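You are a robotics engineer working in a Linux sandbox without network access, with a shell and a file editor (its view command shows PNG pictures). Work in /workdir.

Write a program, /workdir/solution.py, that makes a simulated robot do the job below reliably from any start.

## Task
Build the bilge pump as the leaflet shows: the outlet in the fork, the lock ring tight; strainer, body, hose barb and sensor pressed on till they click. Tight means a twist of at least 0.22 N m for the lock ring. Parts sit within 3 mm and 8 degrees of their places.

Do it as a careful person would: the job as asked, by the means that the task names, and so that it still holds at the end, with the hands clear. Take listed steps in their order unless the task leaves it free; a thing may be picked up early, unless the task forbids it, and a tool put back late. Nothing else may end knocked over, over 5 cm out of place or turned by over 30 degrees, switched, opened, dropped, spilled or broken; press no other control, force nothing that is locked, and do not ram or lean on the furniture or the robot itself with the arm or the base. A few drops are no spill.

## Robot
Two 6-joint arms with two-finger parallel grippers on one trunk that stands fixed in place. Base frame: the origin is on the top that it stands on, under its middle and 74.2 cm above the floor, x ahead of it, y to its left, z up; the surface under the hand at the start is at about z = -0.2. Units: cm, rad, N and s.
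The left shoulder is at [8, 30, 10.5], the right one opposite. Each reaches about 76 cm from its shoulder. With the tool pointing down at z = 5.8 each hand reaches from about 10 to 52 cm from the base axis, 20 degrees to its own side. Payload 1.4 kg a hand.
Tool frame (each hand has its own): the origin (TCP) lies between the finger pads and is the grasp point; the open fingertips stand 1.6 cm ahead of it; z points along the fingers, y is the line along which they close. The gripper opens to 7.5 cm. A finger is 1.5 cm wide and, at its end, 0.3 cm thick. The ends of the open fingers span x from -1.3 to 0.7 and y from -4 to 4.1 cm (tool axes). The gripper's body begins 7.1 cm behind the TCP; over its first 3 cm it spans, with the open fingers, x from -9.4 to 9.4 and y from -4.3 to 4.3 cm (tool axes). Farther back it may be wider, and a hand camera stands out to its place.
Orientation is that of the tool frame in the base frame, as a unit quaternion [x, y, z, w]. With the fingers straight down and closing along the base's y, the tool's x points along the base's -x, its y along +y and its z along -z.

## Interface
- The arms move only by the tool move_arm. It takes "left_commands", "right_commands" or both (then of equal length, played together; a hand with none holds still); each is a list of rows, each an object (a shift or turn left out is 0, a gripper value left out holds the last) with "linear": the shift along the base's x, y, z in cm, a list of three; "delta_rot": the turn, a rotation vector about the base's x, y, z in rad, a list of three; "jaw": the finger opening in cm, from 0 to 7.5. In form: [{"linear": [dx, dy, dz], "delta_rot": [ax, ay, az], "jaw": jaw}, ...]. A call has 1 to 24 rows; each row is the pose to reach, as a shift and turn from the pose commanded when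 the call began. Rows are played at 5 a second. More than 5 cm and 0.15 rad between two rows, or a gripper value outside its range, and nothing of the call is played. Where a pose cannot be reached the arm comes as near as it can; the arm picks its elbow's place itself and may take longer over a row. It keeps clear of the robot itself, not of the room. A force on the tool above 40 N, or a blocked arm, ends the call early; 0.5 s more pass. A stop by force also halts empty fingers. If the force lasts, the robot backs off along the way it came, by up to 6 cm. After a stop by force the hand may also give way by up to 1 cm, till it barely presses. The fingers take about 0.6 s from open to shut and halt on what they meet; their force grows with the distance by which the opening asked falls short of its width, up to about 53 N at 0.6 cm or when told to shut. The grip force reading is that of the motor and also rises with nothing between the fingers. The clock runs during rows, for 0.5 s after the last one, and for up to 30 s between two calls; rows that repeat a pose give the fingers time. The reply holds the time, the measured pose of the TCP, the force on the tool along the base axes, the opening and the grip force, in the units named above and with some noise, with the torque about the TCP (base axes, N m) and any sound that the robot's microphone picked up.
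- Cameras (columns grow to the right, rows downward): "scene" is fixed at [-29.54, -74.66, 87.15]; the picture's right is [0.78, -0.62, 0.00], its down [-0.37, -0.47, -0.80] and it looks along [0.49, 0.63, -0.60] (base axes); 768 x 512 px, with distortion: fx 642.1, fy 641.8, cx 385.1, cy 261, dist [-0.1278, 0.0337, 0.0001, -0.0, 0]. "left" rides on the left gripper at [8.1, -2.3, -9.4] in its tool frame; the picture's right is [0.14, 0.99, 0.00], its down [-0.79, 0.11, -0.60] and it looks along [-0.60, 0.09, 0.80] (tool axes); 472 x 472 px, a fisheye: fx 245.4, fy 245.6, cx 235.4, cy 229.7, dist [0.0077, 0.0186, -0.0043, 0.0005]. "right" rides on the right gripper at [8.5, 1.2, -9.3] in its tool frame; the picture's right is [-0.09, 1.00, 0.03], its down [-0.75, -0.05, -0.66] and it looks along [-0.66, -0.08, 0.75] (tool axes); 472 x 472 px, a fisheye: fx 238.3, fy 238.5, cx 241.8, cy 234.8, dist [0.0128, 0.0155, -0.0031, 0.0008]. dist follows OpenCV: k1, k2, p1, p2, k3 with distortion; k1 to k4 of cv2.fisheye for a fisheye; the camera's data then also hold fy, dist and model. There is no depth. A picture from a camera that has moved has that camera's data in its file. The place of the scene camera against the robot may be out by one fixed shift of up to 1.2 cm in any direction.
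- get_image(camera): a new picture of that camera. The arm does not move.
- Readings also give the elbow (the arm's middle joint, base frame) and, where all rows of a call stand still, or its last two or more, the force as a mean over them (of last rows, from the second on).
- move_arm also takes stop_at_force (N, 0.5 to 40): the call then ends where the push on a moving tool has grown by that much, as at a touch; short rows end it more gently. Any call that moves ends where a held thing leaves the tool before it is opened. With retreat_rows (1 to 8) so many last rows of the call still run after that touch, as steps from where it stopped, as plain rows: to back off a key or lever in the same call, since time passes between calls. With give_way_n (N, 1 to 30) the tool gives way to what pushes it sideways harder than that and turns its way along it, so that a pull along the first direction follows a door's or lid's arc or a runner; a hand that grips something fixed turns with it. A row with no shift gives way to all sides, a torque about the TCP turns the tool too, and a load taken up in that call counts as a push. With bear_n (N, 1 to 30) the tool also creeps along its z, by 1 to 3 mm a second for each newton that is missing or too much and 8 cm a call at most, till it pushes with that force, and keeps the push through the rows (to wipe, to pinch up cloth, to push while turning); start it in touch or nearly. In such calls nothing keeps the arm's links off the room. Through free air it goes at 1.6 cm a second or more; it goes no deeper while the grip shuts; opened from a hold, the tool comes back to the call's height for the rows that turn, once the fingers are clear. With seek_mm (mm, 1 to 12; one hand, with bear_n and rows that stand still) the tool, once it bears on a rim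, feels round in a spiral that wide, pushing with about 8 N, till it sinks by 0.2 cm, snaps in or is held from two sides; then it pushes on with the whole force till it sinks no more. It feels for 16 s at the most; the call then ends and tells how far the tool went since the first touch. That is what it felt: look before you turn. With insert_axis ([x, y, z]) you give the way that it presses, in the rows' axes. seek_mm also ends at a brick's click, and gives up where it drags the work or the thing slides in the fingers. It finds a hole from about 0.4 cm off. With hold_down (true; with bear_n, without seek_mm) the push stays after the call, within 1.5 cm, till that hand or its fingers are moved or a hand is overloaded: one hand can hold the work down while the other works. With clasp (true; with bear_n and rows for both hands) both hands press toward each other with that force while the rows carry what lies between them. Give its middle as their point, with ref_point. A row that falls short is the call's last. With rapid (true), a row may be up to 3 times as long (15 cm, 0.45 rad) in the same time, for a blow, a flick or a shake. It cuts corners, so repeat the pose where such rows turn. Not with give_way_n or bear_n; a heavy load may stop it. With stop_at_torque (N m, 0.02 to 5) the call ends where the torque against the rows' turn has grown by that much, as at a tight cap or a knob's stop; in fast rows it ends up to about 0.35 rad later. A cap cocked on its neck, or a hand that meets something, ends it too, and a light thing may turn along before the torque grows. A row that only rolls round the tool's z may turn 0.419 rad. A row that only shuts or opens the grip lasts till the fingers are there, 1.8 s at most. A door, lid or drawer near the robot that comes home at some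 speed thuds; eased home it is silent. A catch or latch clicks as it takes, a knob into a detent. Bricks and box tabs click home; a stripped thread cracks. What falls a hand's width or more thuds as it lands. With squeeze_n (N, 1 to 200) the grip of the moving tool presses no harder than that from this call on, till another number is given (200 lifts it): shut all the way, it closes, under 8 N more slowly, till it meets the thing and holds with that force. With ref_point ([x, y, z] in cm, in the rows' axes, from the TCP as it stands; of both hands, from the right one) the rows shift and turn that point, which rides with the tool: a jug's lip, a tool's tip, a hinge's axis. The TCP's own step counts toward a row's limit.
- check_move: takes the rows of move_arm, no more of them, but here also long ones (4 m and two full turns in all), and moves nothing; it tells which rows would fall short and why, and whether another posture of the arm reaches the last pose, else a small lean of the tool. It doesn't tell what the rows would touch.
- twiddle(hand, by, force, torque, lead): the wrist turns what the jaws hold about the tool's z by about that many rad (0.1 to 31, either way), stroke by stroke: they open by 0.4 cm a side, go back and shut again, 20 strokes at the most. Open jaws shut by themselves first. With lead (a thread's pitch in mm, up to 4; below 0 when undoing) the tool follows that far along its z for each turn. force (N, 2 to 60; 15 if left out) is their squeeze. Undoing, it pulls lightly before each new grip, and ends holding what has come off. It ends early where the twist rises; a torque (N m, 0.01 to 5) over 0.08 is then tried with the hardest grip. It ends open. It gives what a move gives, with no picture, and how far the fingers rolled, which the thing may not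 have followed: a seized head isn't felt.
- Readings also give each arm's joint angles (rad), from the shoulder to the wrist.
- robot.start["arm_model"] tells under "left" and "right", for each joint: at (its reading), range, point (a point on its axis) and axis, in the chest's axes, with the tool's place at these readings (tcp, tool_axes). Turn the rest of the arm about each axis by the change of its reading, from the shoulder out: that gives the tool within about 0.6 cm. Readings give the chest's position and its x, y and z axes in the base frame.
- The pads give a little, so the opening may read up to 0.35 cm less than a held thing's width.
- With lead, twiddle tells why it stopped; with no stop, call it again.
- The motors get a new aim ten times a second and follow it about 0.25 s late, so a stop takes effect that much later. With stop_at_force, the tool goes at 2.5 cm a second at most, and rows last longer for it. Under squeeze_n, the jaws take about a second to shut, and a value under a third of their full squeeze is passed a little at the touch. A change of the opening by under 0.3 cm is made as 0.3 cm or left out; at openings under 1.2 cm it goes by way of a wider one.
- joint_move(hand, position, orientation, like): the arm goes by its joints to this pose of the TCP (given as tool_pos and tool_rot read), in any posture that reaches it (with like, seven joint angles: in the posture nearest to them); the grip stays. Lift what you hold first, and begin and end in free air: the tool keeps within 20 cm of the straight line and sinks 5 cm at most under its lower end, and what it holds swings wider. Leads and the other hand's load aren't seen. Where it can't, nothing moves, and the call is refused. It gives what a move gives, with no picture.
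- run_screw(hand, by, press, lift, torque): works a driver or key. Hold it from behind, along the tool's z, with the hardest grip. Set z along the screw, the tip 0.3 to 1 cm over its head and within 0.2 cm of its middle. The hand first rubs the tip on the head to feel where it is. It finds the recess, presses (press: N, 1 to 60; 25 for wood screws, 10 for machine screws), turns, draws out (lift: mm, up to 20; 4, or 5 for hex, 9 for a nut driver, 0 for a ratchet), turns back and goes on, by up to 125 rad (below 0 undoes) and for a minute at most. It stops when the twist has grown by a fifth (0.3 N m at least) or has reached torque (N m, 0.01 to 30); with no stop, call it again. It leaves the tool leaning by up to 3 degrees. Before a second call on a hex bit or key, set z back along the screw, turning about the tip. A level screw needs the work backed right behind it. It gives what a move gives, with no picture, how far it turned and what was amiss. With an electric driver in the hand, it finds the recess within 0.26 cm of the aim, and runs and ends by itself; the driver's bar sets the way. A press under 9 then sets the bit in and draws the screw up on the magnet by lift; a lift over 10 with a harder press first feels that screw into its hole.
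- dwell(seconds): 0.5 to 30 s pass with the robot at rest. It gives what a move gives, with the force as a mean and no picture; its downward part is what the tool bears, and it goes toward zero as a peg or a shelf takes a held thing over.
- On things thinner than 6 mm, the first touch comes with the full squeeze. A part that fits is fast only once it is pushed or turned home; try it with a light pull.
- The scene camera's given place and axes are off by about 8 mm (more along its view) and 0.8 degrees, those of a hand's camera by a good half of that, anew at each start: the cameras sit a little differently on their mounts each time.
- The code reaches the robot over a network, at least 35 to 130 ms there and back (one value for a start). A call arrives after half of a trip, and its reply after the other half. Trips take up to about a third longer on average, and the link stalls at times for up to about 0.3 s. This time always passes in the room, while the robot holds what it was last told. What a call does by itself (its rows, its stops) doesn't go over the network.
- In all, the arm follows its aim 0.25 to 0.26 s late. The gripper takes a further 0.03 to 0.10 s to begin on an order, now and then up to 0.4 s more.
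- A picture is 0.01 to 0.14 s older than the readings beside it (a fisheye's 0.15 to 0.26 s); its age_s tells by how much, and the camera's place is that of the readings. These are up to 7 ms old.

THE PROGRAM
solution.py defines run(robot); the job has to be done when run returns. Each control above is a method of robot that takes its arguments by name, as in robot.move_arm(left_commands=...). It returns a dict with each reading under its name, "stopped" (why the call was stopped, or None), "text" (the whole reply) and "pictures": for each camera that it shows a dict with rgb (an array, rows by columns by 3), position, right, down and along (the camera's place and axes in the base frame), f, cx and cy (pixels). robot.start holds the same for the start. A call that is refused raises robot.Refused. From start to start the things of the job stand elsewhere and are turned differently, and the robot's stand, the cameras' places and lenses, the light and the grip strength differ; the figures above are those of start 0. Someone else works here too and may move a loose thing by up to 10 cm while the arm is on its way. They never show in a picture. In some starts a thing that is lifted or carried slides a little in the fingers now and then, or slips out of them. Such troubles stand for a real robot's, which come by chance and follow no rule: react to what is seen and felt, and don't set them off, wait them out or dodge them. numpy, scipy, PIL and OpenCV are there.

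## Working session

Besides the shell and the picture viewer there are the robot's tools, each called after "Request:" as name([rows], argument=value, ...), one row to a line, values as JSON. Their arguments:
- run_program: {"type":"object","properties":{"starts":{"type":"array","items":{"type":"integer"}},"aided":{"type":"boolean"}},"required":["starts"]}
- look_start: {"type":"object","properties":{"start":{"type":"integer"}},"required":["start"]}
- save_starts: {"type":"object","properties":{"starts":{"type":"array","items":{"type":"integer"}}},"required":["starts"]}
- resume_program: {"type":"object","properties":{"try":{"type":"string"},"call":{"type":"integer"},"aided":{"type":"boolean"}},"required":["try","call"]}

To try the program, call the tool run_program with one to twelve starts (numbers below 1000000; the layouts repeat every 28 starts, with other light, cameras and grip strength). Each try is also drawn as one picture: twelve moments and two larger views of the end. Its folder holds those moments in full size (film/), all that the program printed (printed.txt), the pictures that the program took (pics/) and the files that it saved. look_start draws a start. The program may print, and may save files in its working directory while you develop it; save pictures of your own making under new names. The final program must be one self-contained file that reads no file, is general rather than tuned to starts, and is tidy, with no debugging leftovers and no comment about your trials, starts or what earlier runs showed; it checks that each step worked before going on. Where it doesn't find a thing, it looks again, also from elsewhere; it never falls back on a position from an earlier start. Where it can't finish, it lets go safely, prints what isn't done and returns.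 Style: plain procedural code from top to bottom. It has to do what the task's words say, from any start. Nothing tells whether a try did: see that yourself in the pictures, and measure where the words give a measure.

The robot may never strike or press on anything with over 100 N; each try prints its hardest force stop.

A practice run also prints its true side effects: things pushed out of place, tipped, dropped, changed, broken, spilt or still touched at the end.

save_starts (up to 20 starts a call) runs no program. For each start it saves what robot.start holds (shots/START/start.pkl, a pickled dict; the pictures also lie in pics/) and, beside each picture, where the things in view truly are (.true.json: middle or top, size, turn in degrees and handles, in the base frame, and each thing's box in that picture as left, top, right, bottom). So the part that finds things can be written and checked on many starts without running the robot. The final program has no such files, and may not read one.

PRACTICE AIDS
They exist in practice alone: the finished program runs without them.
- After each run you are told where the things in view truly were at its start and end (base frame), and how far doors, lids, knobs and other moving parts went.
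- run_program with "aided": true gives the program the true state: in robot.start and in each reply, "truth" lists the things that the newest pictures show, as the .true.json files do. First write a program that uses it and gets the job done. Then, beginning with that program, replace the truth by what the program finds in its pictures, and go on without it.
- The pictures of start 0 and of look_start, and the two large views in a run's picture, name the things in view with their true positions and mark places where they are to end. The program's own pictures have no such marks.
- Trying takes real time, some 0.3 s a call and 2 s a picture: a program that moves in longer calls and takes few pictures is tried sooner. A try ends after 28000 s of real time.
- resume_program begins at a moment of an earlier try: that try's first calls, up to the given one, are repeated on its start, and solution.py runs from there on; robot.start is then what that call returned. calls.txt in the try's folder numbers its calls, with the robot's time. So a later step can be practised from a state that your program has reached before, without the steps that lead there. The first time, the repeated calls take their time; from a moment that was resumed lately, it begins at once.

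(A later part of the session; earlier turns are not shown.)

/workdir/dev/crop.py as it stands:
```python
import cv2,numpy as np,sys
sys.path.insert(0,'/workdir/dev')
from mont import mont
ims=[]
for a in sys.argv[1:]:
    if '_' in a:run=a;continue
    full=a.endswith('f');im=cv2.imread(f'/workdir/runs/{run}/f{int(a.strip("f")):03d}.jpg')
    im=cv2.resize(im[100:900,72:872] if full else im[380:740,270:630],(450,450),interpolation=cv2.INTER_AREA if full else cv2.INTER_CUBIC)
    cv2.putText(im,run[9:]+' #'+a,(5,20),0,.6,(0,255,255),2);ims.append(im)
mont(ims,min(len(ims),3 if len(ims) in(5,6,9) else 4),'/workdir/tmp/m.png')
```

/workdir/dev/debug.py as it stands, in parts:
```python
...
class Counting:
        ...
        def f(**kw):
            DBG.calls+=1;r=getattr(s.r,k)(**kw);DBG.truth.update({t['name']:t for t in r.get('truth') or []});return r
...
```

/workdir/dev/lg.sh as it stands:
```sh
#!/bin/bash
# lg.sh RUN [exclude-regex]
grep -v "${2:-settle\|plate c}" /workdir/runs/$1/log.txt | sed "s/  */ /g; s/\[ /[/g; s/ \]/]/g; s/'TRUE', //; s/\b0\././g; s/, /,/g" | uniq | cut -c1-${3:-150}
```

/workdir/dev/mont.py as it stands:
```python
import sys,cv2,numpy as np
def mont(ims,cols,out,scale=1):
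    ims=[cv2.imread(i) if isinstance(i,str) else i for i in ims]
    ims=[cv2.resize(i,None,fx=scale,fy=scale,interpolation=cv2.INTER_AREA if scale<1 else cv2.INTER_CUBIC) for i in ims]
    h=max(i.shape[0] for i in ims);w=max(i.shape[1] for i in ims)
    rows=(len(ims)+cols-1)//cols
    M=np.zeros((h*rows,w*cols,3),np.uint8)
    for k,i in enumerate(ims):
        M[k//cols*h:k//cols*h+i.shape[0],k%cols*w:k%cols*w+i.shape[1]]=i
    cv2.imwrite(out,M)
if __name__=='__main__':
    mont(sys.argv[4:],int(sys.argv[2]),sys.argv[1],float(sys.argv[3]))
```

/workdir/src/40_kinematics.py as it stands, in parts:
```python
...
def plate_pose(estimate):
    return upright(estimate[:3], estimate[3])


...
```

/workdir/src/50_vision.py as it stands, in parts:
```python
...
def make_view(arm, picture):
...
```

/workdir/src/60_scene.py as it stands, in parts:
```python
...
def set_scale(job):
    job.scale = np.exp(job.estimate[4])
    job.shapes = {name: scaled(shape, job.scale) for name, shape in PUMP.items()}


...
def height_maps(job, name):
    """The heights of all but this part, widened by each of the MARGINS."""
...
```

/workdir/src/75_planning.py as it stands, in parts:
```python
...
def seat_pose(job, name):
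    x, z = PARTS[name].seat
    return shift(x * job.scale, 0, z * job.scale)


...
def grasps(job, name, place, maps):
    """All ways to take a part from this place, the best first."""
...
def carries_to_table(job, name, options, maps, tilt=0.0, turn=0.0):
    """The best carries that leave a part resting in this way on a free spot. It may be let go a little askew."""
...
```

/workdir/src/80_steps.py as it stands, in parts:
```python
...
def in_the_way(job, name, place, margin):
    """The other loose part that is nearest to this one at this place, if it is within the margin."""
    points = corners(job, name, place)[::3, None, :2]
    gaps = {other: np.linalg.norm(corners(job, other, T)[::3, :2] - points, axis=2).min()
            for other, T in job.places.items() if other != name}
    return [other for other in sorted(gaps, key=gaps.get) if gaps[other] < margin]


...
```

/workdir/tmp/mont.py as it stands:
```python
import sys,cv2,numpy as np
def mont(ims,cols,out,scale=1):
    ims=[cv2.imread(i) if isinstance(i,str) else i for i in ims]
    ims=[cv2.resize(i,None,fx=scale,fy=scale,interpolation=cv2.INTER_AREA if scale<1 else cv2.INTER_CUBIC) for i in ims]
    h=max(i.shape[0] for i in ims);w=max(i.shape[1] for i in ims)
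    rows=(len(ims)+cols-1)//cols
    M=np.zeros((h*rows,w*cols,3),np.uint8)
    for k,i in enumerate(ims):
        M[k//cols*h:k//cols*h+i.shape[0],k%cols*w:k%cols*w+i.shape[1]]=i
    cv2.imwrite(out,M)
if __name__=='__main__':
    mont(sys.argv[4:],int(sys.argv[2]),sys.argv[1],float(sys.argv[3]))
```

Request:
run_program(starts=[0,1,4,5,6,7,8,12], aided=true)

```text
start 0: the program ran to its end; ended at 542 s after 362 calls; force stops 0; side effects: none; picture: runs/030_start0/film.png
truly, at the start (base frame, cm): impeller middle [19.5, 14.2, 1.0], turned 77.0 degrees; seal ring middle [29.8, 26.7, 0.1], turned 150.0 degrees; motor cartridge middle [22.8, -1.3, 2.9], turned -131.0 degrees; strainer base middle [41.6, 6.8, 1.0], turned -159.0 degrees; pump body middle [43.1, 16.0, 2.7], turned -157.0 degrees; lock ring middle [34.4, -4.9, 0.8], turned -129.0 degrees; hose barb middle [41.1, -1.5, 1.2], turned -86.0 degrees; water level sensor middle [18.1, -13.6, 1.5], turned 69.0 degrees; red plug middle [36.3, -27.3, 0.6], turned -114.0 degrees; red plug middle [37.1, -33.2, 0.6], turned -84.0 degrees; red lead middle [26.4, -29.2, 0.1]; blue plug middle [39.9, -48.7, 0.6], turned -111.0 degrees; leaflet middle [63.6, 11.4, 13.5], turned -88.0 degrees
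truly, at the end (base frame, cm): impeller middle [30.6, 17.2, 3.5], turned 87.0 degrees; seal ring middle [29.8, 26.7, 0.1], turned 150.0 degrees; motor cartridge middle [22.8, -1.3, 2.9], turned -131.0 degrees; strainer base middle [30.7, 17.3, 1.6], turned 175.0 degrees; pump body middle [43.1, 16.0, 2.7], turned -157.0 degrees; lock ring middle [34.4, -4.9, 0.8], turned -129.0 degrees; hose barb middle [41.1, -1.5, 1.2], turned -86.0 degrees; water level sensor middle [18.1, -13.6, 1.5], turned 69.0 degrees; red lead middle [26.4, -29.2, 0.1]; red plug middle [37.1, -33.2, 0.6], turned -84.0 degrees; red plug middle [36.3, -27.3, 0.6], turned -114.0 degrees; blue plug middle [39.9, -48.7, 0.6], turned -111.0 degrees
The impeller: stopped in row 1 (left hand): the held thing left the tool; the commanded pose is now the measured one
The impeller: there is no way to take it
The impeller: there is no way to take it
The impeller: there is no way to take it
The impeller: there is no way to take it
Stopped: the impeller could not be fitted
Not fitted: impeller, body, seal ring, cartridge, lock ring, insert, hose barb, sensor

start 1: the program ran to its end; ended at 679 s after 551 calls; force stops 0; side effects: none; picture: runs/030_start1/film.png
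truly, at the start (base frame, cm): impeller middle [18.8, 18.7, 0.8], turned -162.0 degrees; seal ring middle [45.7, -5.0, -0.2], turned 97.0 degrees; motor cartridge middle [15.3, 11.7, 2.7], turned 146.0 degrees; non-return insert middle [43.6, 10.3, 0.7], turned -164.0 degrees; strainer base middle [10.1, -13.2, 0.8], turned 144.0 degrees; pump body middle [40.2, 24.6, 2.5], turned 105.0 degrees; lock ring middle [22.4, 2.5, 0.5], turned -47.0 degrees; hose barb middle [26.7, -17.7, 1.0], turned 165.0 degrees; water level sensor middle [28.6, 16.7, 1.3], turned -144.0 degrees; red plug middle [31.2, -37.8, 0.3], turned -141.0 degrees; red plug middle [35.6, -44.3, 0.3], turned -101.0 degrees; red lead middle [24.2, -37.8, -0.2]; blue plug middle [34.8, -58.2, 0.3], turned -95.0 degrees; leaflet middle [63.6, 3.2, 13.4], turned -82.0 degrees
truly, at the end (base frame, cm): motor cartridge middle [30.7, 5.9, 8.4], turned 165.0 degrees; strainer base middle [30.8, 5.9, 1.4], turned 119.0 degrees; pump body middle [31.0, 3.8, 4.0], turned -84.0 degrees; lock ring middle [30.8, 5.9, 7.0], turned -89.0 degrees; hose barb middle [31.3, 0.3, 7.0], turned -32.0 degrees; water level sensor middle [32.1, -6.6, 1.9], turned -83.0 degrees; red lead middle [24.2, -37.8, -0.2]; red plug middle [31.2, -37.8, 0.3], turned -141.0 degrees; red plug middle [35.6, -44.3, 0.3], turned -101.0 degrees; blue plug middle [34.8, -58.2, 0.3], turned -95.0 degrees
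The lock ring: the arm is blocked
The lock ring: it is no longer where it was
The lock ring: it is no longer where it was
The pump is built.

start 4: the program ran to its end; ended at 653 s after 508 calls; force stops 0; side effects: none; picture: runs/030_start4/film.png
truly, at the start (base frame, cm): impeller middle [23.4, 10.0, 1.1], turned -59.0 degrees; seal ring middle [50.2, -3.8, 0.1], turned 0.0 degrees; motor cartridge middle [24.8, -28.3, 2.9], turned 22.0 degrees; non-return insert middle [15.7, -10.8, 1.0], turned -151.0 degrees; strainer base middle [47.3, -14.2, 1.1], turned -97.0 degrees; pump body middle [33.0, -26.5, 2.7], turned -178.0 degrees; lock ring middle [34.6, 7.0, 0.8], turned -106.0 degrees; hose barb middle [47.4, -29.9, 1.2], turned 42.0 degrees; water level sensor middle [20.0, -16.6, 1.5], turned 163.0 degrees; red plug middle [30.3, -48.6, 0.6], turned -106.0 degrees; leaflet middle [66.1, -10.0, 12.1], turned -97.0 degrees; red lead middle [18.6, -52.5, 0.1]; red plug middle [27.4, -61.5, 0.6], turned -102.0 degrees
truly, at the end (base frame, cm): motor cartridge middle [35.5, -4.2, 8.3], turned 59.0 degrees; non-return insert middle [34.8, -9.5, 6.2], turned 107.0 degrees; strainer base middle [35.5, -4.2, 1.6], turned -74.0 degrees; pump body middle [35.3, -6.2, 4.0], turned -97.0 degrees; lock ring middle [35.5, -4.2, 6.9], turned -156.0 degrees; hose barb middle [34.8, -9.5, 6.9], turned 39.0 degrees; water level sensor middle [34.2, -16.1, 2.1], turned 84.0 degrees; red plug middle [30.3, -48.6, 0.6], turned -106.0 degrees; red lead middle [18.6, -52.5, 0.1]; red plug middle [27.4, -61.5, 0.6], turned -102.0 degrees; blue plug middle [25.9, -70.5, 0.6], turned -68.0 degrees
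The hose barb: it is no longer where it was
The hose barb: it is no longer where it was
The pump is built.

start 5: the program ran to its end; ended at 605 s after 381 calls; force stops 0; side effects: none; picture: runs/030_start5/film.png
truly, at the start (base frame, cm): impeller middle [48.4, 3.7, 0.8], turned -24.0 degrees; seal ring middle [46.9, 31.4, -0.1], turned 95.0 degrees; motor cartridge middle [21.5, 12.2, 2.6], turned 16.0 degrees; non-return insert middle [37.3, -4.1, 0.7], turned 18.0 degrees; strainer base middle [45.3, -12.6, 0.8], turned 104.0 degrees; pump body middle [35.0, 28.0, 2.4], turned 31.0 degrees; lock ring middle [7.5, 8.8, 0.5], turned -67.0 degrees; hose barb middle [26.8, -11.5, 1.0], turned 169.0 degrees; water level sensor middle [21.0, 35.0, 1.3], turned 141.0 degrees; red plug middle [41.8, -25.4, 0.4], turned -52.0 degrees; red plug middle [40.8, -36.1, 0.4], turned -25.0 degrees; red lead middle [33.4, -37.1, -0.1]; blue plug middle [40.9, -53.1, 0.4], turned -127.0 degrees; leaflet middle [65.7, 10.4, 13.1], turned -84.0 degrees
truly, at the end (base frame, cm): seal ring middle [32.6, 14.5, 6.4], turned -23.0 degrees; motor cartridge middle [32.7, 14.5, 7.8], turned 35.0 degrees; non-return insert middle [37.3, -4.1, 0.7], turned 18.0 degrees; strainer base middle [32.6, 14.4, 1.4], turned 153.0 degrees; pump body middle [32.7, 12.5, 3.7], turned -86.0 degrees; lock ring middle [7.5, 8.8, 0.5], turned -67.0 degrees; hose barb middle [26.8, -11.5, 1.0], turned 169.0 degrees; water level sensor middle [21.0, 35.0, 1.3], turned 141.0 degrees
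The lock ring: it is not to be seen
The lock ring: the arm fell short
The lock ring: the arm fell short
The lock ring: the arm fell short
The lock ring: the arm fell short
Stopped: the lock ring could not be fitted
The hands could not be drawn back: the arm fell short
Not fitted: lock ring, insert, hose barb, sensor

start 6: the program ran to its end; ended at 700 s after 566 calls; force stops 0; side effects: none; picture: runs/030_start6/film.png
truly, at the start (base frame, cm): impeller middle [14.1, -18.1, 0.4], turned 88.0 degrees; seal ring middle [25.5, 15.4, -0.6], turned 128.0 degrees; motor cartridge middle [37.3, -4.8, 2.3], turned -54.0 degrees; non-return insert middle [32.5, -23.3, 0.3], turned 154.0 degrees; strainer base middle [9.1, 7.3, 0.4], turned 26.0 degrees; pump body middle [31.5, 6.1, 2.1], turned -84.0 degrees; lock ring middle [39.0, 17.1, 0.1], turned -41.0 degrees; hose barb middle [36.3, -14.7, 0.7], turned 143.0 degrees; water level sensor middle [19.7, 4.1, 0.9], turned -98.0 degrees; red plug middle [34.1, -46.7, -0.1], turned -120.0 degrees; red lead middle [26.1, -48.5, -0.6]; red plug middle [38.4, -54.2, -0.1], turned -98.0 degrees; leaflet middle [62.4, -7.6, 13.4], turned -90.0 degrees; blue plug middle [33.7, -65.3, -0.1], turned -76.0 degrees
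truly, at the end (base frame, cm): motor cartridge middle [30.4, 0.0, 8.0], turned -39.0 degrees; strainer base middle [30.4, 0.0, 1.0], turned -48.0 degrees; pump body middle [30.4, -2.1, 3.6], turned -89.0 degrees; lock ring middle [30.4, 0.0, 6.6], turned -54.0 degrees; hose barb middle [30.5, -5.6, 6.6], turned 52.0 degrees; water level sensor middle [30.7, -12.5, 1.5], turned -88.0 degrees; red lead middle [26.1, -48.5, -0.6]; red plug middle [34.1, -46.7, -0.1], turned -120.0 degrees; red plug middle [38.4, -54.2, -0.1], turned -98.0 degrees; blue plug middle [33.7, -65.3, -0.1], turned -76.0 degrees
The strainer: the arm is blocked
The strainer: it is no longer where it was
The strainer: the arm is blocked
The body: it is no longer where it was
The pump is built.

start 7: the program ran to its end; ended at 659 s after 551 calls; force stops 0; side effects: none; picture: runs/030_start7/film.png
truly, at the start (base frame, cm): impeller middle [25.6, 7.6, 0.8], turned -157.0 degrees; seal ring middle [47.6, -13.2, -0.2], turned -148.0 degrees; motor cartridge middle [27.4, -21.0, 2.7], turned 47.0 degrees; non-return insert middle [41.8, 10.0, 0.7], turned 34.0 degrees; strainer base middle [32.7, 29.6, 0.8], turned -152.0 degrees; pump body middle [16.0, 3.8, 2.5], turned -166.0 degrees; lock ring middle [50.7, -3.9, 0.5], turned -65.0 degrees; hose barb middle [28.4, -30.2, 0.9], turned -169.0 degrees; water level sensor middle [23.0, -13.5, 1.3], turned 35.0 degrees; red plug middle [32.1, -37.4, 0.3], turned -79.0 degrees; red plug middle [33.5, -42.9, 0.3], turned -52.0 degrees; red lead middle [23.3, -44.4, -0.3]; blue plug middle [33.9, -55.4, 0.2], turned -27.0 degrees; leaflet middle [65.6, 4.8, 13.2], turned -86.0 degrees
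truly, at the end (base frame, cm): motor cartridge middle [32.4, 8.1, 8.4], turned 80.0 degrees; strainer base middle [32.4, 8.2, 1.4], turned 137.0 degrees; pump body middle [32.5, 6.0, 4.0], turned -87.0 degrees; lock ring middle [32.4, 8.2, 7.0], turned -171.0 degrees; hose barb middle [32.7, 2.5, 7.0], turned 176.0 degrees; water level sensor middle [33.3, -4.6, 1.9], turned 94.0 degrees; red plug middle [32.1, -37.4, 0.3], turned -79.0 degrees; red lead middle [23.3, -44.4, -0.3]; red plug middle [33.5, -42.9, 0.3], turned -52.0 degrees; blue plug middle [33.9, -55.4, 0.2], turned -27.0 degrees
The hose barb: the arm fell short
The hose barb: the arm fell short
The pump is built.

start 8: the program ran to its end; ended at 685 s after 554 calls; force stops 0; side effects: none; picture: runs/030_start8/film.png
truly, at the start (base frame, cm): impeller middle [49.7, 14.3, 0.9], turned -24.0 degrees; seal ring middle [23.1, -1.6, -0.1], turned -97.0 degrees; motor cartridge middle [21.1, 8.1, 2.7], turned -99.0 degrees; non-return insert middle [26.9, -13.9, 0.8], turned -140.0 degrees; strainer base middle [42.1, -21.2, 0.9], turned -126.0 degrees; pump body middle [42.9, 30.2, 2.5], turned 91.0 degrees; lock ring middle [26.4, 32.9, 0.6], turned 93.0 degrees; hose barb middle [43.3, 8.1, 1.0], turned 165.0 degrees; water level sensor middle [26.5, -27.3, 1.3], turned 81.0 degrees; red plug middle [31.9, -35.5, 0.4], turned -86.0 degrees; red plug middle [30.6, -41.1, 0.4], turned -37.0 degrees; blue plug middle [33.6, -49.9, 0.4], turned -115.0 degrees; red lead middle [22.0, -42.2, -0.1]; leaflet middle [66.6, 3.8, 13.8], turned -94.0 degrees
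truly, at the end (base frame, cm): motor cartridge middle [36.4, 10.5, 8.0], turned -79.0 degrees; strainer base middle [36.3, 10.5, 1.4], turned -90.0 degrees; pump body middle [36.1, 8.6, 3.8], turned -97.0 degrees; lock ring middle [36.3, 10.5, 6.7], turned -88.0 degrees; hose barb middle [35.6, 5.3, 6.7], turned -9.0 degrees; water level sensor middle [34.9, -1.3, 1.9], turned 83.0 degrees; red plug middle [31.9, -35.5, 0.4], turned -86.0 degrees; red plug middle [30.6, -41.1, 0.4], turned -37.0 degrees; red lead middle [22.0, -42.2, -0.1]; blue plug middle [33.6, -49.9, 0.4], turned -115.0 degrees
The hose barb: there is no way to take it
The hose barb: there is no way to take it
The pump is built.

start 12: the program ran to its end; ended at 257 s after 199 calls; force stops 0; side effects: none; picture: runs/030_start12/film.png
truly, at the start (base frame, cm): impeller middle [14.7, 11.5, 0.4], turned -78.0 degrees; seal ring middle [14.9, 28.8, -0.5], turned -94.0 degrees; motor cartridge middle [11.6, 3.0, 2.2], turned 25.0 degrees; non-return insert middle [32.9, -17.5, 0.3], turned -89.0 degrees; strainer base middle [20.1, -9.7, 0.4], turned 84.0 degrees; pump body middle [29.2, 18.1, 2.0], turned 50.0 degrees; lock ring middle [48.9, -20.7, 0.2], turned -138.0 degrees; hose barb middle [15.0, -21.4, 0.6], turned -135.0 degrees; water level sensor middle [23.9, -19.1, 0.9], turned -135.0 degrees; red plug middle [27.3, -40.1, 0.0], turned -45.0 degrees; leaflet middle [54.1, 11.7, 13.1], turned -78.0 degrees; red plug middle [34.2, -48.3, 0.0], turned -77.0 degrees; red lead middle [21.1, -47.4, -0.5]; blue plug middle [30.6, -55.2, 0.0], turned -126.0 degrees
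truly, at the end (base frame, cm): impeller middle [26.2, 4.8, 1.8], turned -60.0 degrees; seal ring middle [14.9, 28.8, -0.5], turned -94.0 degrees; motor cartridge middle [11.6, 3.0, 2.2], turned 25.0 degrees; non-return insert middle [32.9, -17.5, 0.3], turned -89.0 degrees; strainer base middle [26.2, 4.8, 1.0], turned 104.0 degrees; pump body middle [26.4, 2.8, 3.4], turned -84.0 degrees; lock ring middle [48.9, -20.7, 0.2], turned -138.0 degrees; hose barb middle [15.0, -21.4, 0.6], turned -135.0 degrees; water level sensor middle [23.9, -19.1, 0.9], turned -135.0 degrees; red plug middle [27.3, -40.1, 0.0], turned -45.0 degrees; red lead middle [21.1, -47.4, -0.5]; red plug middle [34.2, -48.3, 0.0], turned -77.0 degrees; blue plug middle [30.6, -55.2, 0.0], turned -126.0 degrees; leaflet middle [54.1, 11.7, 13.1], turned -78.0 degrees
The seal ring: the arm fell short
The seal ring: the arm fell short
The seal ring: the arm fell short
The seal ring: the arm fell short
Stopped: the seal ring could not be fitted
Not fitted: seal ring, cartridge, lock ring, insert, hose barb, sensor
```

```bash
cd /workdir; dev/lg.sh 030_start0 'plate c\|find ' 150 | awk '/===== impeller/{f=1} f' | head -28; echo; dev/lg.sh 030_start1 'plate c\|find ' 150 | grep -B9 -A3 'blocked'; echo;  dev/lg.sh 030_start6 'plate c\|find ' 150 | grep -B7 -A2 'blocked'
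```

```text
98 ===== impeller left .319 [19.852 13.615 -.415] None
100 #8 part impeller c0.93 e0.74 n97 [.07 .005 -.137] -.279 .005
103 #9 part impeller c0.89 e0.75 n110 [.101 .032 .038] -.254 .005
106 settle [.02 .069 -.133]
107 settle [-.006 .062 -.076]
108 gripped impeller 1.19 1.277 53.0 ([19.6,14.3,1.1],[-.2,2.3],76.0,0)
112 #10 held impeller c0.81 e0.59 n102 [.022 .252 -1.496 -.073 -.057 .001] 1.21 SLID
112 offset [-.022 -.073 1.357] ([30.6,17.2,3.5],[2.1,5.0],87.0,5)
113 >> [('stopped','stopped in row 1 (left hand): the held thing left the tool; the commanded pose is now the measured one'),('stopped in row 1 (left 
113 SETBACK impeller stopped in row 1 (left hand): the held thing left the tool; the commanded pose is now the measured one
119 CHECKPOINT 91 impeller cpu 20
123 find_aim [. .004 -.008 .003 . .]
225 ===== impeller None inf [41.944 -40.592 1.691] None
225 SETBACK impeller there is no way to take it
231 CHECKPOINT 162 impeller cpu 33
331 ===== impeller None inf [41.837 -40.315 1.496] None
331 SETBACK impeller there is no way to take it
338 CHECKPOINT 229 impeller cpu 45
437 ===== impeller None inf [42.056 -40.255 1.474] None
437 SETBACK impeller there is no way to take it
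443 CHECKPOINT 296 impeller cpu 56
542 ===== impeller None inf [42.853 -40.835 -.234] None
542 SETBACK impeller there is no way to take it

256 gap [-.104 .088 .031] .7 ([30.7,5.9,8.4],[5.2,11.7],166.0,0)
259 #36 seated cartridge c0.83 e0.73 n238 [-.132 -.222 .047 -.029 .017 .] ([30.7,5.9,8.4],[5.2,11.6],166.0,0)
260 CHECKPOINT 209 lock ring cpu 29
260 ===== lock ring left 1.029 [21.518 2.063 -.31] None
265 #37 part lock ring c0.41 e0.64 n255 [.189 .255 -.22] -.052 .002
267 #38 part lock ring c0.43 e0.64 n292 [-.074 -.067 -.08] -.119 .007
270 settle [.044 .456 -.287]
271 settle [.07 .421 -.176]
272 settle [.068 .425 -.174]
274 SETBACK lock ring the arm is blocked
275 CHECKPOINT 224 lock ring cpu 31
275 ===== lock ring left 1.292 [21.632 2.251 -.61] None
278 #39 part lock ring c0.24 e0.26 n252 [.629 .577 -.105] -.233 .011

75 settle [-.08 .209 -.046]
76 settle [-.056 .218 -.046]
77 settle [-.005 -.262 -.125]
78 settle [-.048 -.166 -.118]
78 settle [-.017 .036 -.147]
79 settle [-.009 .005 -.128]
81 gripped strainer 5.92 5.959 60.2 ([9.1,7.3,.5],[-.8,1.8],26.0,0)
86 SETBACK strainer the arm is blocked
90 #3 held strainer c0.51 e0.71 n328 [.015 .269 .152 .226 -.009 .002] 5.92 SLID
92 gap [-.077 -.139 .464] .2 ([17.3,-5.5,.7],[-.6,2.1],-5.0,0)
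--
114 ===== strainer left .556 [10.738 -4.375 -.34] None
116 #6 part strainer c0.60 e0.85 n260 [-.084 .064 -.067] -.039 .006
119 #7 part strainer c0.59 e0.84 n295 [-.16 .028 -.155] -.142 .009
123 settle [-. .18 .073]
124 settle [.003 .193 .024]
124 settle [-.001 -.086 -.05]
126 gripped strainer 5.88 5.96 59.5 ([11.0,-4.0,.4],[-.9,1.8],-5.0,0)
131 SETBACK strainer the arm is blocked
135 #8 held strainer c0.62 e0.78 n321 [-.024 .092 .041 .053 .013 .] 5.88 
137 gap [.05 .023 .521] -1.0 ([30.7,25.3,1.1],[-.3,2.4],55.0,1)
```

```bash
cd /workdir && dev/lg.sh 030_start5 'plate c' 200 | awk '/CHECKPOINT.*lock/{f=1} f' | head -30; echo; dev/lg.sh 030_start12 'plate c\|find ' 220 | awk '/CHECKPOINT.*seal/{f=1} f' | head -30;  echo; dev/lg.sh 030_start7 'plate c\|find \|gap\|settle' 220 | awk '/CHECKPOINT.*hose/{f=1} f' | head -16
```

```text
275 CHECKPOINT 225 lock ring cpu 29
275 find lock ring [43.6 -28.6 -.] 0 .088 [(.32,.3,67),(.28,.28,65)]
301 find lock ring [6.8 9. -.] 0 .115 [(.18,.24,132),(.18,.83,131)]
301 find lock ring [44. -27.4 -.] 0 .084 [(.28,.27,65),(.33,.27,68)]
301 find lock ring [19.2 65.4 -.] 0 .138 [(.43,.32,103)]
326 find lock ring [6.8 9. -.] 0 .115 [(.18,.24,132),(.18,.83,131)]
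326 find lock ring [44. -28.2 -.] 0 .032 [(.16,.22,119),(.07,.35,115)]
326 find lock ring [6.8 9. -.] 0 .179 [(.36,.33,133),(.53,.38,123)]
326 find lock ring [6.8 9. -.] 3.14 .06 [(.34,.33,206),(.52,.38,176)]
326 find lock ring [6.8 9. -.] 1.57 .047 [(.32,.34,151),(.43,.34,179)]
326 find lock ring [44. -28.2 -.] 0 .05 [(.21,.16,123),(.19,.3,119)]
326 find lock ring [44. -28.2 -.] 3.14 .027 [(.28,.23,142),(.25,.34,135)]
326 find lock ring [44. -28.2 -.] 1.57 .024 [(.29,.25,111),(.28,.23,138)]
351 find lock ring [7.2 9. -.] 0 .121 [(.19,.79,134),(.23,.24,132)]
351 find lock ring [-1.6 -34.6 -.] 0 .09 [(.24,.38,51)]
351 find lock ring [-10. 26.2 -.] 0 .058 [(.27,.21,93)]
351 find lock ring [44. -27.8 -.] 0 .032 [(.16,.22,119),(.07,.35,115)]
351 find lock ring [-1.6 34.2 -.] 0 .021 [(.05,.12,105),(.11,.24,101)]
376 find lock ring [7.2 9. -.] 0 .121 [(.19,.79,134),(.23,.24,132)]
376 find lock ring [-10. 26.2 -.] 0 .058 [(.27,.21,93)]
376 find lock ring [44. -28.2 -.] 0 .028 [(.12,.23,126),(.17,.17,116)]
376 find lock ring [-10. -23. -.] 0 .038 [(.18,.21,91),(.23,.16,54)]
376 find lock ring [-1.6 34.2 -.] 0 .021 [(.05,.12,105),(.11,.24,101)]
376 find lock ring [7.2 9. -.] 0 .117 [(.19,.69,134),(.3,.26,140)]
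376 find lock ring [7.2 9. -.] 3.14 .033 [(.34,.27,214),(.31,.31,215)]
376 find lock ring [7.2 9. -.] 1.57 .037 [(.34,.31,207),(.31,.34,155)]
376 find lock ring [-10. 26.2 -.] 0 .042 [(.21,.2,86)]
376 find lock ring [-10. 26.2 -.] 3.14 .015 [(.22,.2,112)]
376 find lock ring [-10. 26.2 -.] 1.57 .105 [(.42,.71,46)]
376 find lock ring [44. -28.2 -.] 0 .021 [(.1,.22,127),(.19,.1,125)]

205 CHECKPOINT 149 seal ring cpu 22
205 unreachable [16.322 30.154 1.236] [.415 -.3 2.603 .969 1.645 -.578] left hand would fall short: row 14 (row 14: the arm would meet the robot's body; short by 1.0 cm and .0 rad; no clear posture reaches the last pose 
205 ===== seal ring left 9.581 [14.226 29.294 -.461] None
211 >> [('left hand out of reach,approached as far as the arm can',"row 23 (row 23: the arm would meet the robot's body; short by .5 cm and .017 rad)")]
211 SETBACK seal ring the arm fell short
216 CHECKPOINT 158 seal ring cpu 23
216 unreachable [16.322 30.154 1.236] [.415 -.3 2.602 .969 1.646 -.576] left hand would fall short: row 5,6,7,8,9,10,11,12,13,14 (row 5: the arm would meet the robot's body; short by .5 cm and .087 rad; no clear posture 
216 ===== seal ring left 11.564 [14.226 29.294 -.461] None
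221 find_aim [.017 -.002 -.002 .004 -.007 .015]
223 >> [('left hand out of reach,approached as far as the arm can',"row 6 (row 6: the arm would meet the robot's body; short by 1.7 cm and .087 rad)")]
223 SETBACK seal ring the arm fell short
224 CHECKPOINT 166 seal ring cpu 24
224 unreachable [15.392 27.374 1.195] [.032 -.479 2.654 .95 1.541 .605] left hand would fall short: row 14 (row 14: the arm would meet the robot's body; short by 1.5 cm and .0 rad; another posture of the arm reaches the 
224 unreachable [16.322 30.154 1.236] [.415 -.299 2.602 .968 1.644 -.576] left hand would fall short: row 14 (row 14: the arm would meet the robot's body; short by .9 cm and .0 rad; no clear posture reaches the last pose
224 unreachable [16.472 29.089 1.254] [-.044 -.646 2.699 1.063 1.719 1.575] left hand would fall short: row 13,14 (row 13: the arm would meet the robot's body; short by 2.9 cm and .017 rad; no clear posture reaches the l
224 unreachable [15.849 30.847 1.196] [.174 -.484 2.657 .951 1.541 -.562] left hand would fall short: row 13,14 (row 13: the arm would meet the robot's body; short by 2.5 cm and .0 rad; no clear posture reaches the last 
224 unreachable [16.323 28.434 1.236] [-.325 -.325 2.618 .969 1.426 .763] left hand would fall short: row 14 (row 14: the arm would meet the robot's body; short by 2.7 cm and .017 rad; no clear posture reaches the last p
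224 unreachable [15.392 27.374 1.195] [.032 -.479 2.654 .95 1.541 .605] left hand would fall short: row 14 (row 14: the arm would meet the robot's body; short by 1.5 cm and .0 rad; another posture of the arm reaches the 
224 unreachable [16.474 29.582 1.236] [.542 -.346 2.63 .97 1.661 -.711] left hand would fall short: row 14 (row 14: the arm would meet the robot's body; short by 2.7 cm and .017 rad; another posture of the arm reaches th
224 unreachable [16.474 29.006 1.236] [-.451 -.382 2.65 .975 1.41 .899] left hand would fall short: row 13,14 (row 13: the arm would meet the robot's body; short by 1.9 cm and .017 rad; no clear posture reaches the last 
224 unreachable [16.382 29.924 1.196] [-.42 -.655 2.725 1.053 1.545 1.461] left hand would fall short: row 12,13,14 (row 12: the arm would meet the robot's body; short by 1.1 cm and .0 rad; no clear posture reaches the l
224 unreachable [15.849 30.847 1.196] [.174 -.484 2.657 .951 1.541 -.562] left hand would fall short: row 13,14 (row 13: the arm would meet the robot's body; short by 2.5 cm and .0 rad; no clear posture reaches the last 
224 ===== seal ring left 19.518 [14.226 29.294 -.461] None
233 find_aim [.011 .005 -.009 .01 .017 -.005]
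238 >> [('left hand out of reach,approached as far as the arm can',"row 18 (row 18: the arm would meet the robot's body; short by 2.6 cm and .052 rad)")]
238 SETBACK seal ring the arm fell short
239 CHECKPOINT 181 seal ring cpu 28
239 unreachable [15.849 27.741 1.195] [-.061 -.491 2.66 .956 1.543 .768] left hand would fall short: row 1,2,3,4,5,6,7,8,9,10,11,12,13,14 (row 1: the arm would meet the robot's body; short by .7 cm and .14 rad; no clear 
239 unreachable [16.472 29.089 1.254] [-.04 -.647 2.699 1.063 1.721 1.573] left hand would fall short: row 1,2,3,4,5,6,7,8,9,10,11,12,13,14 (row 1: the arm would meet the robot's body; short by .9 cm and .244 rad; no cle
239 unreachable [16.323 28.434 1.236] [-.321 -.326 2.618 .969 1.428 .762] left hand would fall short: row 1,2,3,4,5,6,7,8,9,10,11,12,13,14 (row 1: the arm would meet the robot's body; short by .7 cm and .175 rad; no clea

493 CHECKPOINT 411 hose barb cpu 36
498 ===== hose barb right 3.461 [30.216 -29.382 1.4] (array([21.614,2.254]),.42000000000000004)
501 >> [('right hand out of reach,approached as far as the arm can',"row 7 (row 7: the arm would meet the robot's body; short by 2.5 cm and .017 rad)")]
501 SETBACK hose barb the arm fell short
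506 CHECKPOINT 420 hose barb cpu 39
506 ===== hose barb right 5.415 [30.216 -29.382 1.4] (array([21.743,1.8]),.3000000000000001)
510 find_aim [. .006 -.013 .01 .011 .011]
512 >> [('right hand out of reach,approached as far as the arm can',"row 4 (row 4: the arm would meet the robot's body; short by 1.4 cm and .035 rad)")]
512 SETBACK hose barb the arm fell short
513 CHECKPOINT 427 hose barb cpu 40
513 unreachable [26.631 -29.893 1.77] [.192 -.535 2.736 .395 1.816 -.062] right hand would fall short: row 13,14 (row 13: the arm would meet the robot's body; short by 2.4 cm and .0 rad; another posture of the arm reache
513 ===== hose barb right 1.522 [30.216 -29.382 1.4] (array([15.2 ,5.569]),1.795)
526 find_aim [.009 .001 -.011 .002 .014 .011]
528 #51 part hose barb c0.86 e0.61 n164 [.184 -.109 .265] .058 1.819
530 #52 part hose barb c0.80 e0.57 n185 [.047 -.02 -.051] .029 1.815
535 gripped hose barb 3.17 3.226 56.5 ([28.4,-30.3,.9],[-1.2,3.0],-173.0,103)
```

```bash
cd /workdir && X='plate c\|find \|gap\|settle\|offset\|stir'; dev/lg.sh 030_start6 "$X" 170 | head -34; echo; dev/lg.sh 030_start8 "$X" 170 | awk '/CHECKPOINT.*hose/{f=1} f' | head -24; echo;  dev/lg.sh 030_start4 "$X" 170 | awk '/CHECKPOINT.*hose/{f=1} f' | head -16; python3 dev/crop.py 030_start1 37f 38f 39f 030_start6 2f 3f 8f
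```

```text
64 CHECKPOINT 35 strainer cpu 15
64 ===== strainer right .645 [8.782 6.998 -.23] None
69 #1 part strainer c0.64 e0.82 n275 [-.059 .31 .186] .165 .01
72 #2 part strainer c0.61 e0.77 n309 [-.024 .147 .046] .203 .013
81 gripped strainer 5.92 5.959 60.2 ([9.1,7.3,.5],[-.8,1.8],26.0,0)
86 SETBACK strainer the arm is blocked
90 #3 held strainer c0.51 e0.71 n328 [.015 .269 .152 .226 -.009 .002] 5.92 SLID
99 CHECKPOINT 66 strainer cpu 17
103 ===== strainer left .554 [17.2 -5.4 -.239] None
108 #4 part strainer c0.00 e0.08 n267 [.56 .783 .23] .337 .002
108 #5 part strainer c0.00 e0.08 n271 [.325 -.855 .435] .234 .106
108 SETBACK strainer it is no longer where it was
114 CHECKPOINT 76 strainer cpu 19
114 ===== strainer left .556 [10.738 -4.375 -.34] None
116 #6 part strainer c0.60 e0.85 n260 [-.084 .064 -.067] -.039 .006
119 #7 part strainer c0.59 e0.84 n295 [-.16 .028 -.155] -.142 .009
126 gripped strainer 5.88 5.96 59.5 ([11.0,-4.0,.4],[-.9,1.8],-5.0,0)
131 SETBACK strainer the arm is blocked
135 #8 held strainer c0.62 e0.78 n321 [-.024 .092 .041 .053 .013 .] 5.88 
145 CHECKPOINT 105 strainer cpu 21
145 ===== strainer left .568 [30.4 25. -.447] None
147 #9 part strainer c0.59 e0.86 n256 [.039 .004 -.081] -.095 .005
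150 #10 part strainer c0.61 e0.86 n299 [.038 -.031 -.069] -.164 .005
155 gripped strainer 5.88 5.96 60.3 ([30.7,25.2,.4],[-.9,1.8],55.0,0)
161 #11 held strainer c0.66 e0.71 n319 [.005 .008 .024 -.004 .001 .] 5.88 
163 #13 held strainer c0.61 e0.70 n323 [-.013 .028 .071 -.003 -.001 .] 5.88 
174 >> [('heard','snap')]
179 #15 seated strainer c0.68 e0.77 n289 [.02 -.018 .005 .005 -.006 .] ([30.4,.0,1.0],[-.3,2.4],-47.0,0)
180 CHECKPOINT 139 impeller cpu 23
186 ===== impeller right .45 [14.065 -18.209 -.229] None
188 #16 part impeller c0.97 e0.82 n104 [-.032 -.028 -.134] -.029 .005
191 #17 part impeller c0.93 e0.79 n118 [.03 .077 -.017] -.047 .006
198 gripped impeller 1.22 1.321 60.3 ([14.1,-18.1,.4],[-.9,1.7],88.0,0)
202 #18 held impeller c0.87 e0.72 n99 [.009 -.01 .018 .003 -.012 -.] 1.22 

524 CHECKPOINT 415 hose barb cpu 35
524 ===== hose barb None inf [45.706 6.838 1.274] None
524 SETBACK hose barb there is no way to take it
531 CHECKPOINT 420 hose barb cpu 35
531 ===== hose barb None inf [45.361 6.976 1.348] None
531 SETBACK hose barb there is no way to take it
533 CHECKPOINT 423 hose barb cpu 36
533 ===== hose barb right 13.586 [45.35 6.972 1.37] (array([16.214,1.956]),1.795)
541 #51 part hose barb c0.78 e0.61 n131 [-.21 -.003 .149] -.037 1.795
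544 #52 part hose barb c0.74 e0.67 n184 [.138 .4 -.113] -.207 1.81
554 gripped hose barb 2.89 3.015 52.8 ([43.3,8.6,1.0],[-1.3,3.3],119.0,103)
560 #53 held hose barb c0.52 e0.72 n184 [.097 -.043 .049 -.025 .007 -.005] 2.89 
569 CHECKPOINT 455 hose barb cpu 41
569 ===== hose barb right 3.134 [16.214 1.956 1.551] (array([15.732,-.107]),.3000000000000001)
577 #54 part hose barb c0.53 e0.79 n145 [.062 .103 .005] -.06 1.804
580 #55 part hose barb c0.46 e0.57 n141 [.136 .148 -.09] -.108 1.775
585 gripped hose barb 1.7 1.796 53.3 ([15.5,.5,1.0],[-1.1,3.2],174.0,98)
591 #56 held hose barb c0.73 e0.45 n60 [.627 .435 -.756 .064 -.066 -.017] 1.7 SLID
601 CHECKPOINT 480 hose barb cpu 47
605 ===== hose barb left .653 [15.732 -.107 -.219] None
609 #57 part hose barb c0.87 e0.75 n121 [1.394 .136 -.025] .019 .001
612 #58 part hose barb c0.82 e0.76 n137 [-.034 -.027 .019] .041 .002
620 gripped hose barb 1.7 1.794 52.4 ([17.2,.3,1.7],[-.4,3.8],-18.0,0)
623 #59 held hose barb c0.77 e0.76 n114 [-.035 .05 .061 .002 .002 .] 1.7 

435 CHECKPOINT 347 hose barb cpu 36
435 ===== hose barb right .734 [46.66 -30.947 1.496] (array([15.2 ,-9.842]),1.795)
446 #51 part hose barb c0.81 e0.71 n191 [-.459 .4 .224] -.015 1.791
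449 #52 part hose barb c0.85 e0.69 n209 [-.013 .119 -.043] -.061 1.789
454 gripped hose barb 1.75 1.809 53.8 ([47.3,-29.9,1.2],[-.8,3.2],46.0,103)
460 #53 held hose barb c0.84 e0.69 n232 [-.026 .005 -.015 .004 .007 .001] 1.75 
468 CHECKPOINT 370 hose barb cpu 45
477 ===== hose barb left 3.079 [15.2 -9.842 1.737] (array([20.536,5.31]),.3000000000000001)
481 #54 part hose barb c0.49 e0.49 n126 [-.342 -.637 -.167] -.143 1.778
481 #55 part hose barb c0.38 e0.44 n115 [-.356 -.013 -.142] .195 1.426
481 SETBACK hose barb it is no longer where it was
488 CHECKPOINT 380 hose barb cpu 50
488 ===== hose barb left 3.11 [14.808 -10.066 1.699] (array([20.536,5.31]),.3000000000000001)
493 #56 part hose barb c0.46 e0.78 n130 [.036 .006 -.021] -.067 1.808
496 #57 part hose barb c0.40 e0.30 n119 [.227 -1.68 -.204] -.169 1.744
496 #58 part hose barb c0.33 e0.34 n114 [.214 -.546 -.336] -.007 1.339
```

View /workdir/tmp/m.png

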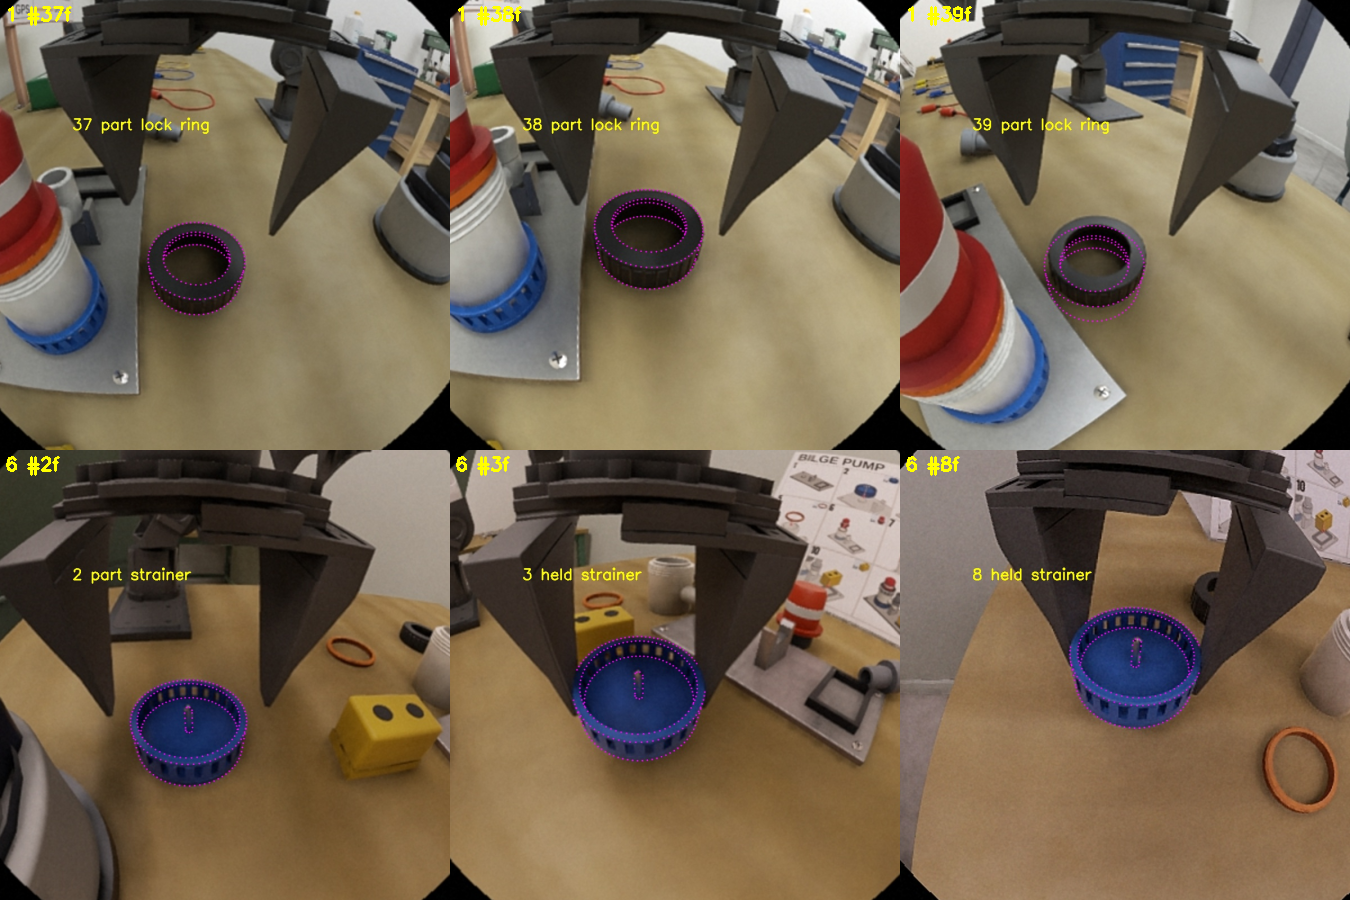

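```bash
cd /workdir && cat dev/t4.py dev/t5.py dev/t1.py; ls runs/030_start6/pics | head -5; cat runs/030_start6/pics/$(ls runs/030_start6/pics | grep json | sed -n 5p) | head -c 600; grep -n "body" runs/030_start6/log.txt | head -12 | cut -c1-170
```

```text
exec(open('dev/lib.py').read())
np.set_printoptions(precision=1)
def trace(run):
    f=open(f'runs/{run}/trace.pkl','rb');L=[]
    while 1:
        try:L.append(pickle.load(f))
        except EOFError:return L
if __name__=='__main__':
  job=SimpleNamespace(**pickle.load(open('runs/023_start10/ck279.pkl','rb'))[0]);arm=job.arms[1]
  print(apply(inv(arm.tool),arm.points))
  for t,A,_ in trace('025_start10'):
    if 424<t<431:
        T=forward(arm,A[1][0])[0];print(t,A[1][0],T[:3,3],T[:3,2]*10,T[:3,0]*10,apply(T,np.array([[-4.4,0,-10],[-4.4,0,-20]])).ravel())
exec(open('dev/lib.py').read())
ims=[]
for r in sys.argv[1:]:
    f=min(glob.glob(f'runs/{r}/ck*.pkl'),key=lambda f:int(f.split('ck')[-1][:-4]));job=SimpleNamespace(**pickle.load(open(f,'rb'))[0])
    H=height_maps(job,None);im=np.dstack([job.bare*90,np.sqrt((H[0]-job.estimate[2]).clip(0,13))*70,job.clutter*20]).astype(np.uint8)[::-1,::-1].copy();cv2.putText(im,r,(5,200),0,.5,(255,255,255));ims.append(im)
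mont(ims,4,'tmp/m.png')
exec(open('dev/lib.py').read())
np.set_printoptions(legacy='1.25')
def setup(s,run='010'):
    L=pickle.load(open(f'runs/{run}_start{s}/log.pkl','rb'));st=L[0][1];L=[l for l in L if l[0]=='pic']
    job=SimpleNamespace(arms=[make_arm(st,'left',5),make_arm(st,'right',35)],places={},built={},handled=set(),estimate=np.zeros(65),cov=np.diag(np.r_[5,5,.8,.3,.04,ERROR_SIGMAS.ravel(),ERROR_SIGMAS.ravel()]**2))
    job.estimate[[2,4]]=-.4,-.02;set_scale(job);views=[]
    for arm in job.arms:
        P=[dict(l[3],play=np.zeros(6)) for l in L if l[1]==arm.name];f=calibrate_camera(arm,P);views+=[make_view(arm,p) for p in P]
    truth={TN[t['name']]:t for l in L for t in l[5] if t['name'] in TN}
    t0=time.time();ok=find_plate(job,views)
    print(s,ok,job.estimate[:4],round(job.scale,3),'true',round(SC[s%28]*.97,3),truth['body']['foot_top_z'][0],'t %.1f'%(time.time()-t0))
    return job,views,truth
if __name__=='__main__':
  for s in map(int,sys.argv[1:]):
    job,views,truth=setup(s);t0=time.time();R={}
    for name in ['cartridge','sensor','strainer','body','lock ring','seal ring','insert','impeller','hose barb']:
        DBG.clear();find_part(job,name,views);R[name]=list(DBG)
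    E={n:(T-truepose(truth[n],job.scale))[:3,3] for n,T in job.places.items()};m=np.median(list(E.values()),0)
    for name,D in R.items():
        sc=[round(float(np.mean([c*e for c,e,n in d[-1]])),2) for d in D];e=E.get(name,m+99)-m
        if np.linalg.norm(e)>.8 or max(sc)<.3 or sorted(sc+[0])[-2]>.6*max(sc):print('   ',name,e,sc,D[int(np.argmax(sc))][-1] if sc else '')
    map_clutter(job,views);H=height_maps(job,None);print('   t',round(time.time()-t0,1));cv2.imwrite(f'tmp/h{s}.png',np.dstack([job.bare*90,np.sqrt((H[0]-job.estimate[2]).clip(0,13))*70,job.clutter*20]).astype(np.uint8)[::-1,::-1]);pickle.dump(job,open(f'tmp/job{s}.pkl','wb'))
000_left.json
000_left.png
000_right.json
000_right.png
000_scene.json
{"position": [18.78, 13.51, 25.19], "right": [0.6034, 0.7847, -0.1417], "down": [0.5001, -0.234, 0.8338], "along": [0.6212, -0.5739, -0.5336], "f": 229.7, "cx": 221.9, "cy": 230.5, "fy": 229.9, "dist": [0.0388, 0.019, -0.006, 0.0007], "model": "fisheye", "age_s": 0.194}118:234 CHECKPOINT 182 body cpu 25
119:238 ===== body left 0.598 [31.084  8.188 -0.313] None
120:241 #23 part body c0.27 e0.20 n330 [-0.701 -0.415  0.064] 0.115 0.005
121:241 #24 part body c0.43 e0.23 n280 [-0.685 -2.187 -2.071] -2.589 0.228
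122:241 find body [31.6 10.2 -0.4] 0 0.613 [(0.75, 0.82, 326)]
123:241 SETBACK body it is no longer where it was
124:247 CHECKPOINT 192 body cpu 26
125:247 ===== body left 0.539 [30.722 10.427 -0.422] None
126:250 #25 part body c0.67 e0.76 n313 [-0.018  0.056 -0.037] -0.11 0.013
127:254 #26 part body c0.65 e0.76 n341 [ 0.013  0.048 -0.033] -0.155 0.016
129:259 gripped body 4.96 5.151 59.8 ('TRUE', [31.3, 8.4, 2.1], [-0.9, 5.2], -82.0, 0)
130:262 #27 held body c0.81 e0.78 n352 [ 0.05   0.015 -0.039 -0.002 -0.001 -0.004] 4.96 
```

```bash
cd /workdir && cat > dev/off.py <<'E'
__name__='x';exec(open('/workdir/dev/t4.py').read())
import json
np.set_printoptions(precision=2,legacy='1.25')
def debug_fit(*a):pass
def debug_truth(*a):pass
def cks(run):return sorted(int(f.split('ck')[-1][:-4]) for f in glob.glob(f'/workdir/runs/{run}/ck*.pkl'))
def load(run,ck=None):
    job=SimpleNamespace(**pickle.load(open(f'/workdir/runs/{run}/ck{ck or cks(run)[0]}.pkl','rb'))[0]);set_scale(job);return job
def pics(run):return sorted((int(os.path.basename(f).split('_')[0]),f) for f in glob.glob(f'/workdir/runs/{run}/pics/*.png') if 'scene' not in f and '/000_' not in f)
def view_of(job,f,jaw=7.5):
    arm=job.arms['right' in f];p=json.load(open(f[:-4]+'.json'));p['rgb']=cv2.imread(f)[...,::-1].copy();p['play']=np.zeros(6);arm.jaw=jaw
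    return make_view(arm,p)
E
cat > tmp/a.py <<'E'
exec(open('dev/off.py').read())
job=load('030_start6');name='strainer';seat=plate_pose(job.estimate)@seat_pose(job,name)
print(job.estimate[:4],job.places['body'],in_the_way(job,name,seat,.5),in_the_way(job,name,seat,1))
maps=height_maps(job,'body');g=grasps(job,'body',job.places['body'],maps);print(len(g),[c.cost for c in carries_to_table(job,'body',g,height_maps(job,None))])
print([n for n,f in pics('030_start6')][:30])
E
OMP_NUM_THREADS=1 python3 tmp/a.py; sed -n 35,42p runs/030_start6/calls.txt
```

```text
[30.17  0.14 -0.24 -1.54] [[-0.8   0.6   0.01 31.08]
 [-0.6  -0.8   0.    8.19]
 [ 0.01 -0.    1.   -0.31]
 [ 0.    0.    0.    1.  ]] [] []
222 [0.2890410463554558, 0.29883616587873313, 0.3530553992090285, 0.46464514765868525, 0.4844507156168635, 0.5945946518282677]
[2, 4, 7, 9, 12, 14, 17, 19, 23, 25, 28, 30, 33, 35, 38, 40, 49, 52, 72, 87, 98, 101, 116, 131, 134, 142, 145, 163, 170, 174]
35 63.8 s dwell
36 64.2 s check_move
37 64.4 s check_move
38 68.9 s move_arm
39 69.3 s get_image
40 70.5 s move_arm
41 71.5 s move_arm
42 71.9 s get_image
```

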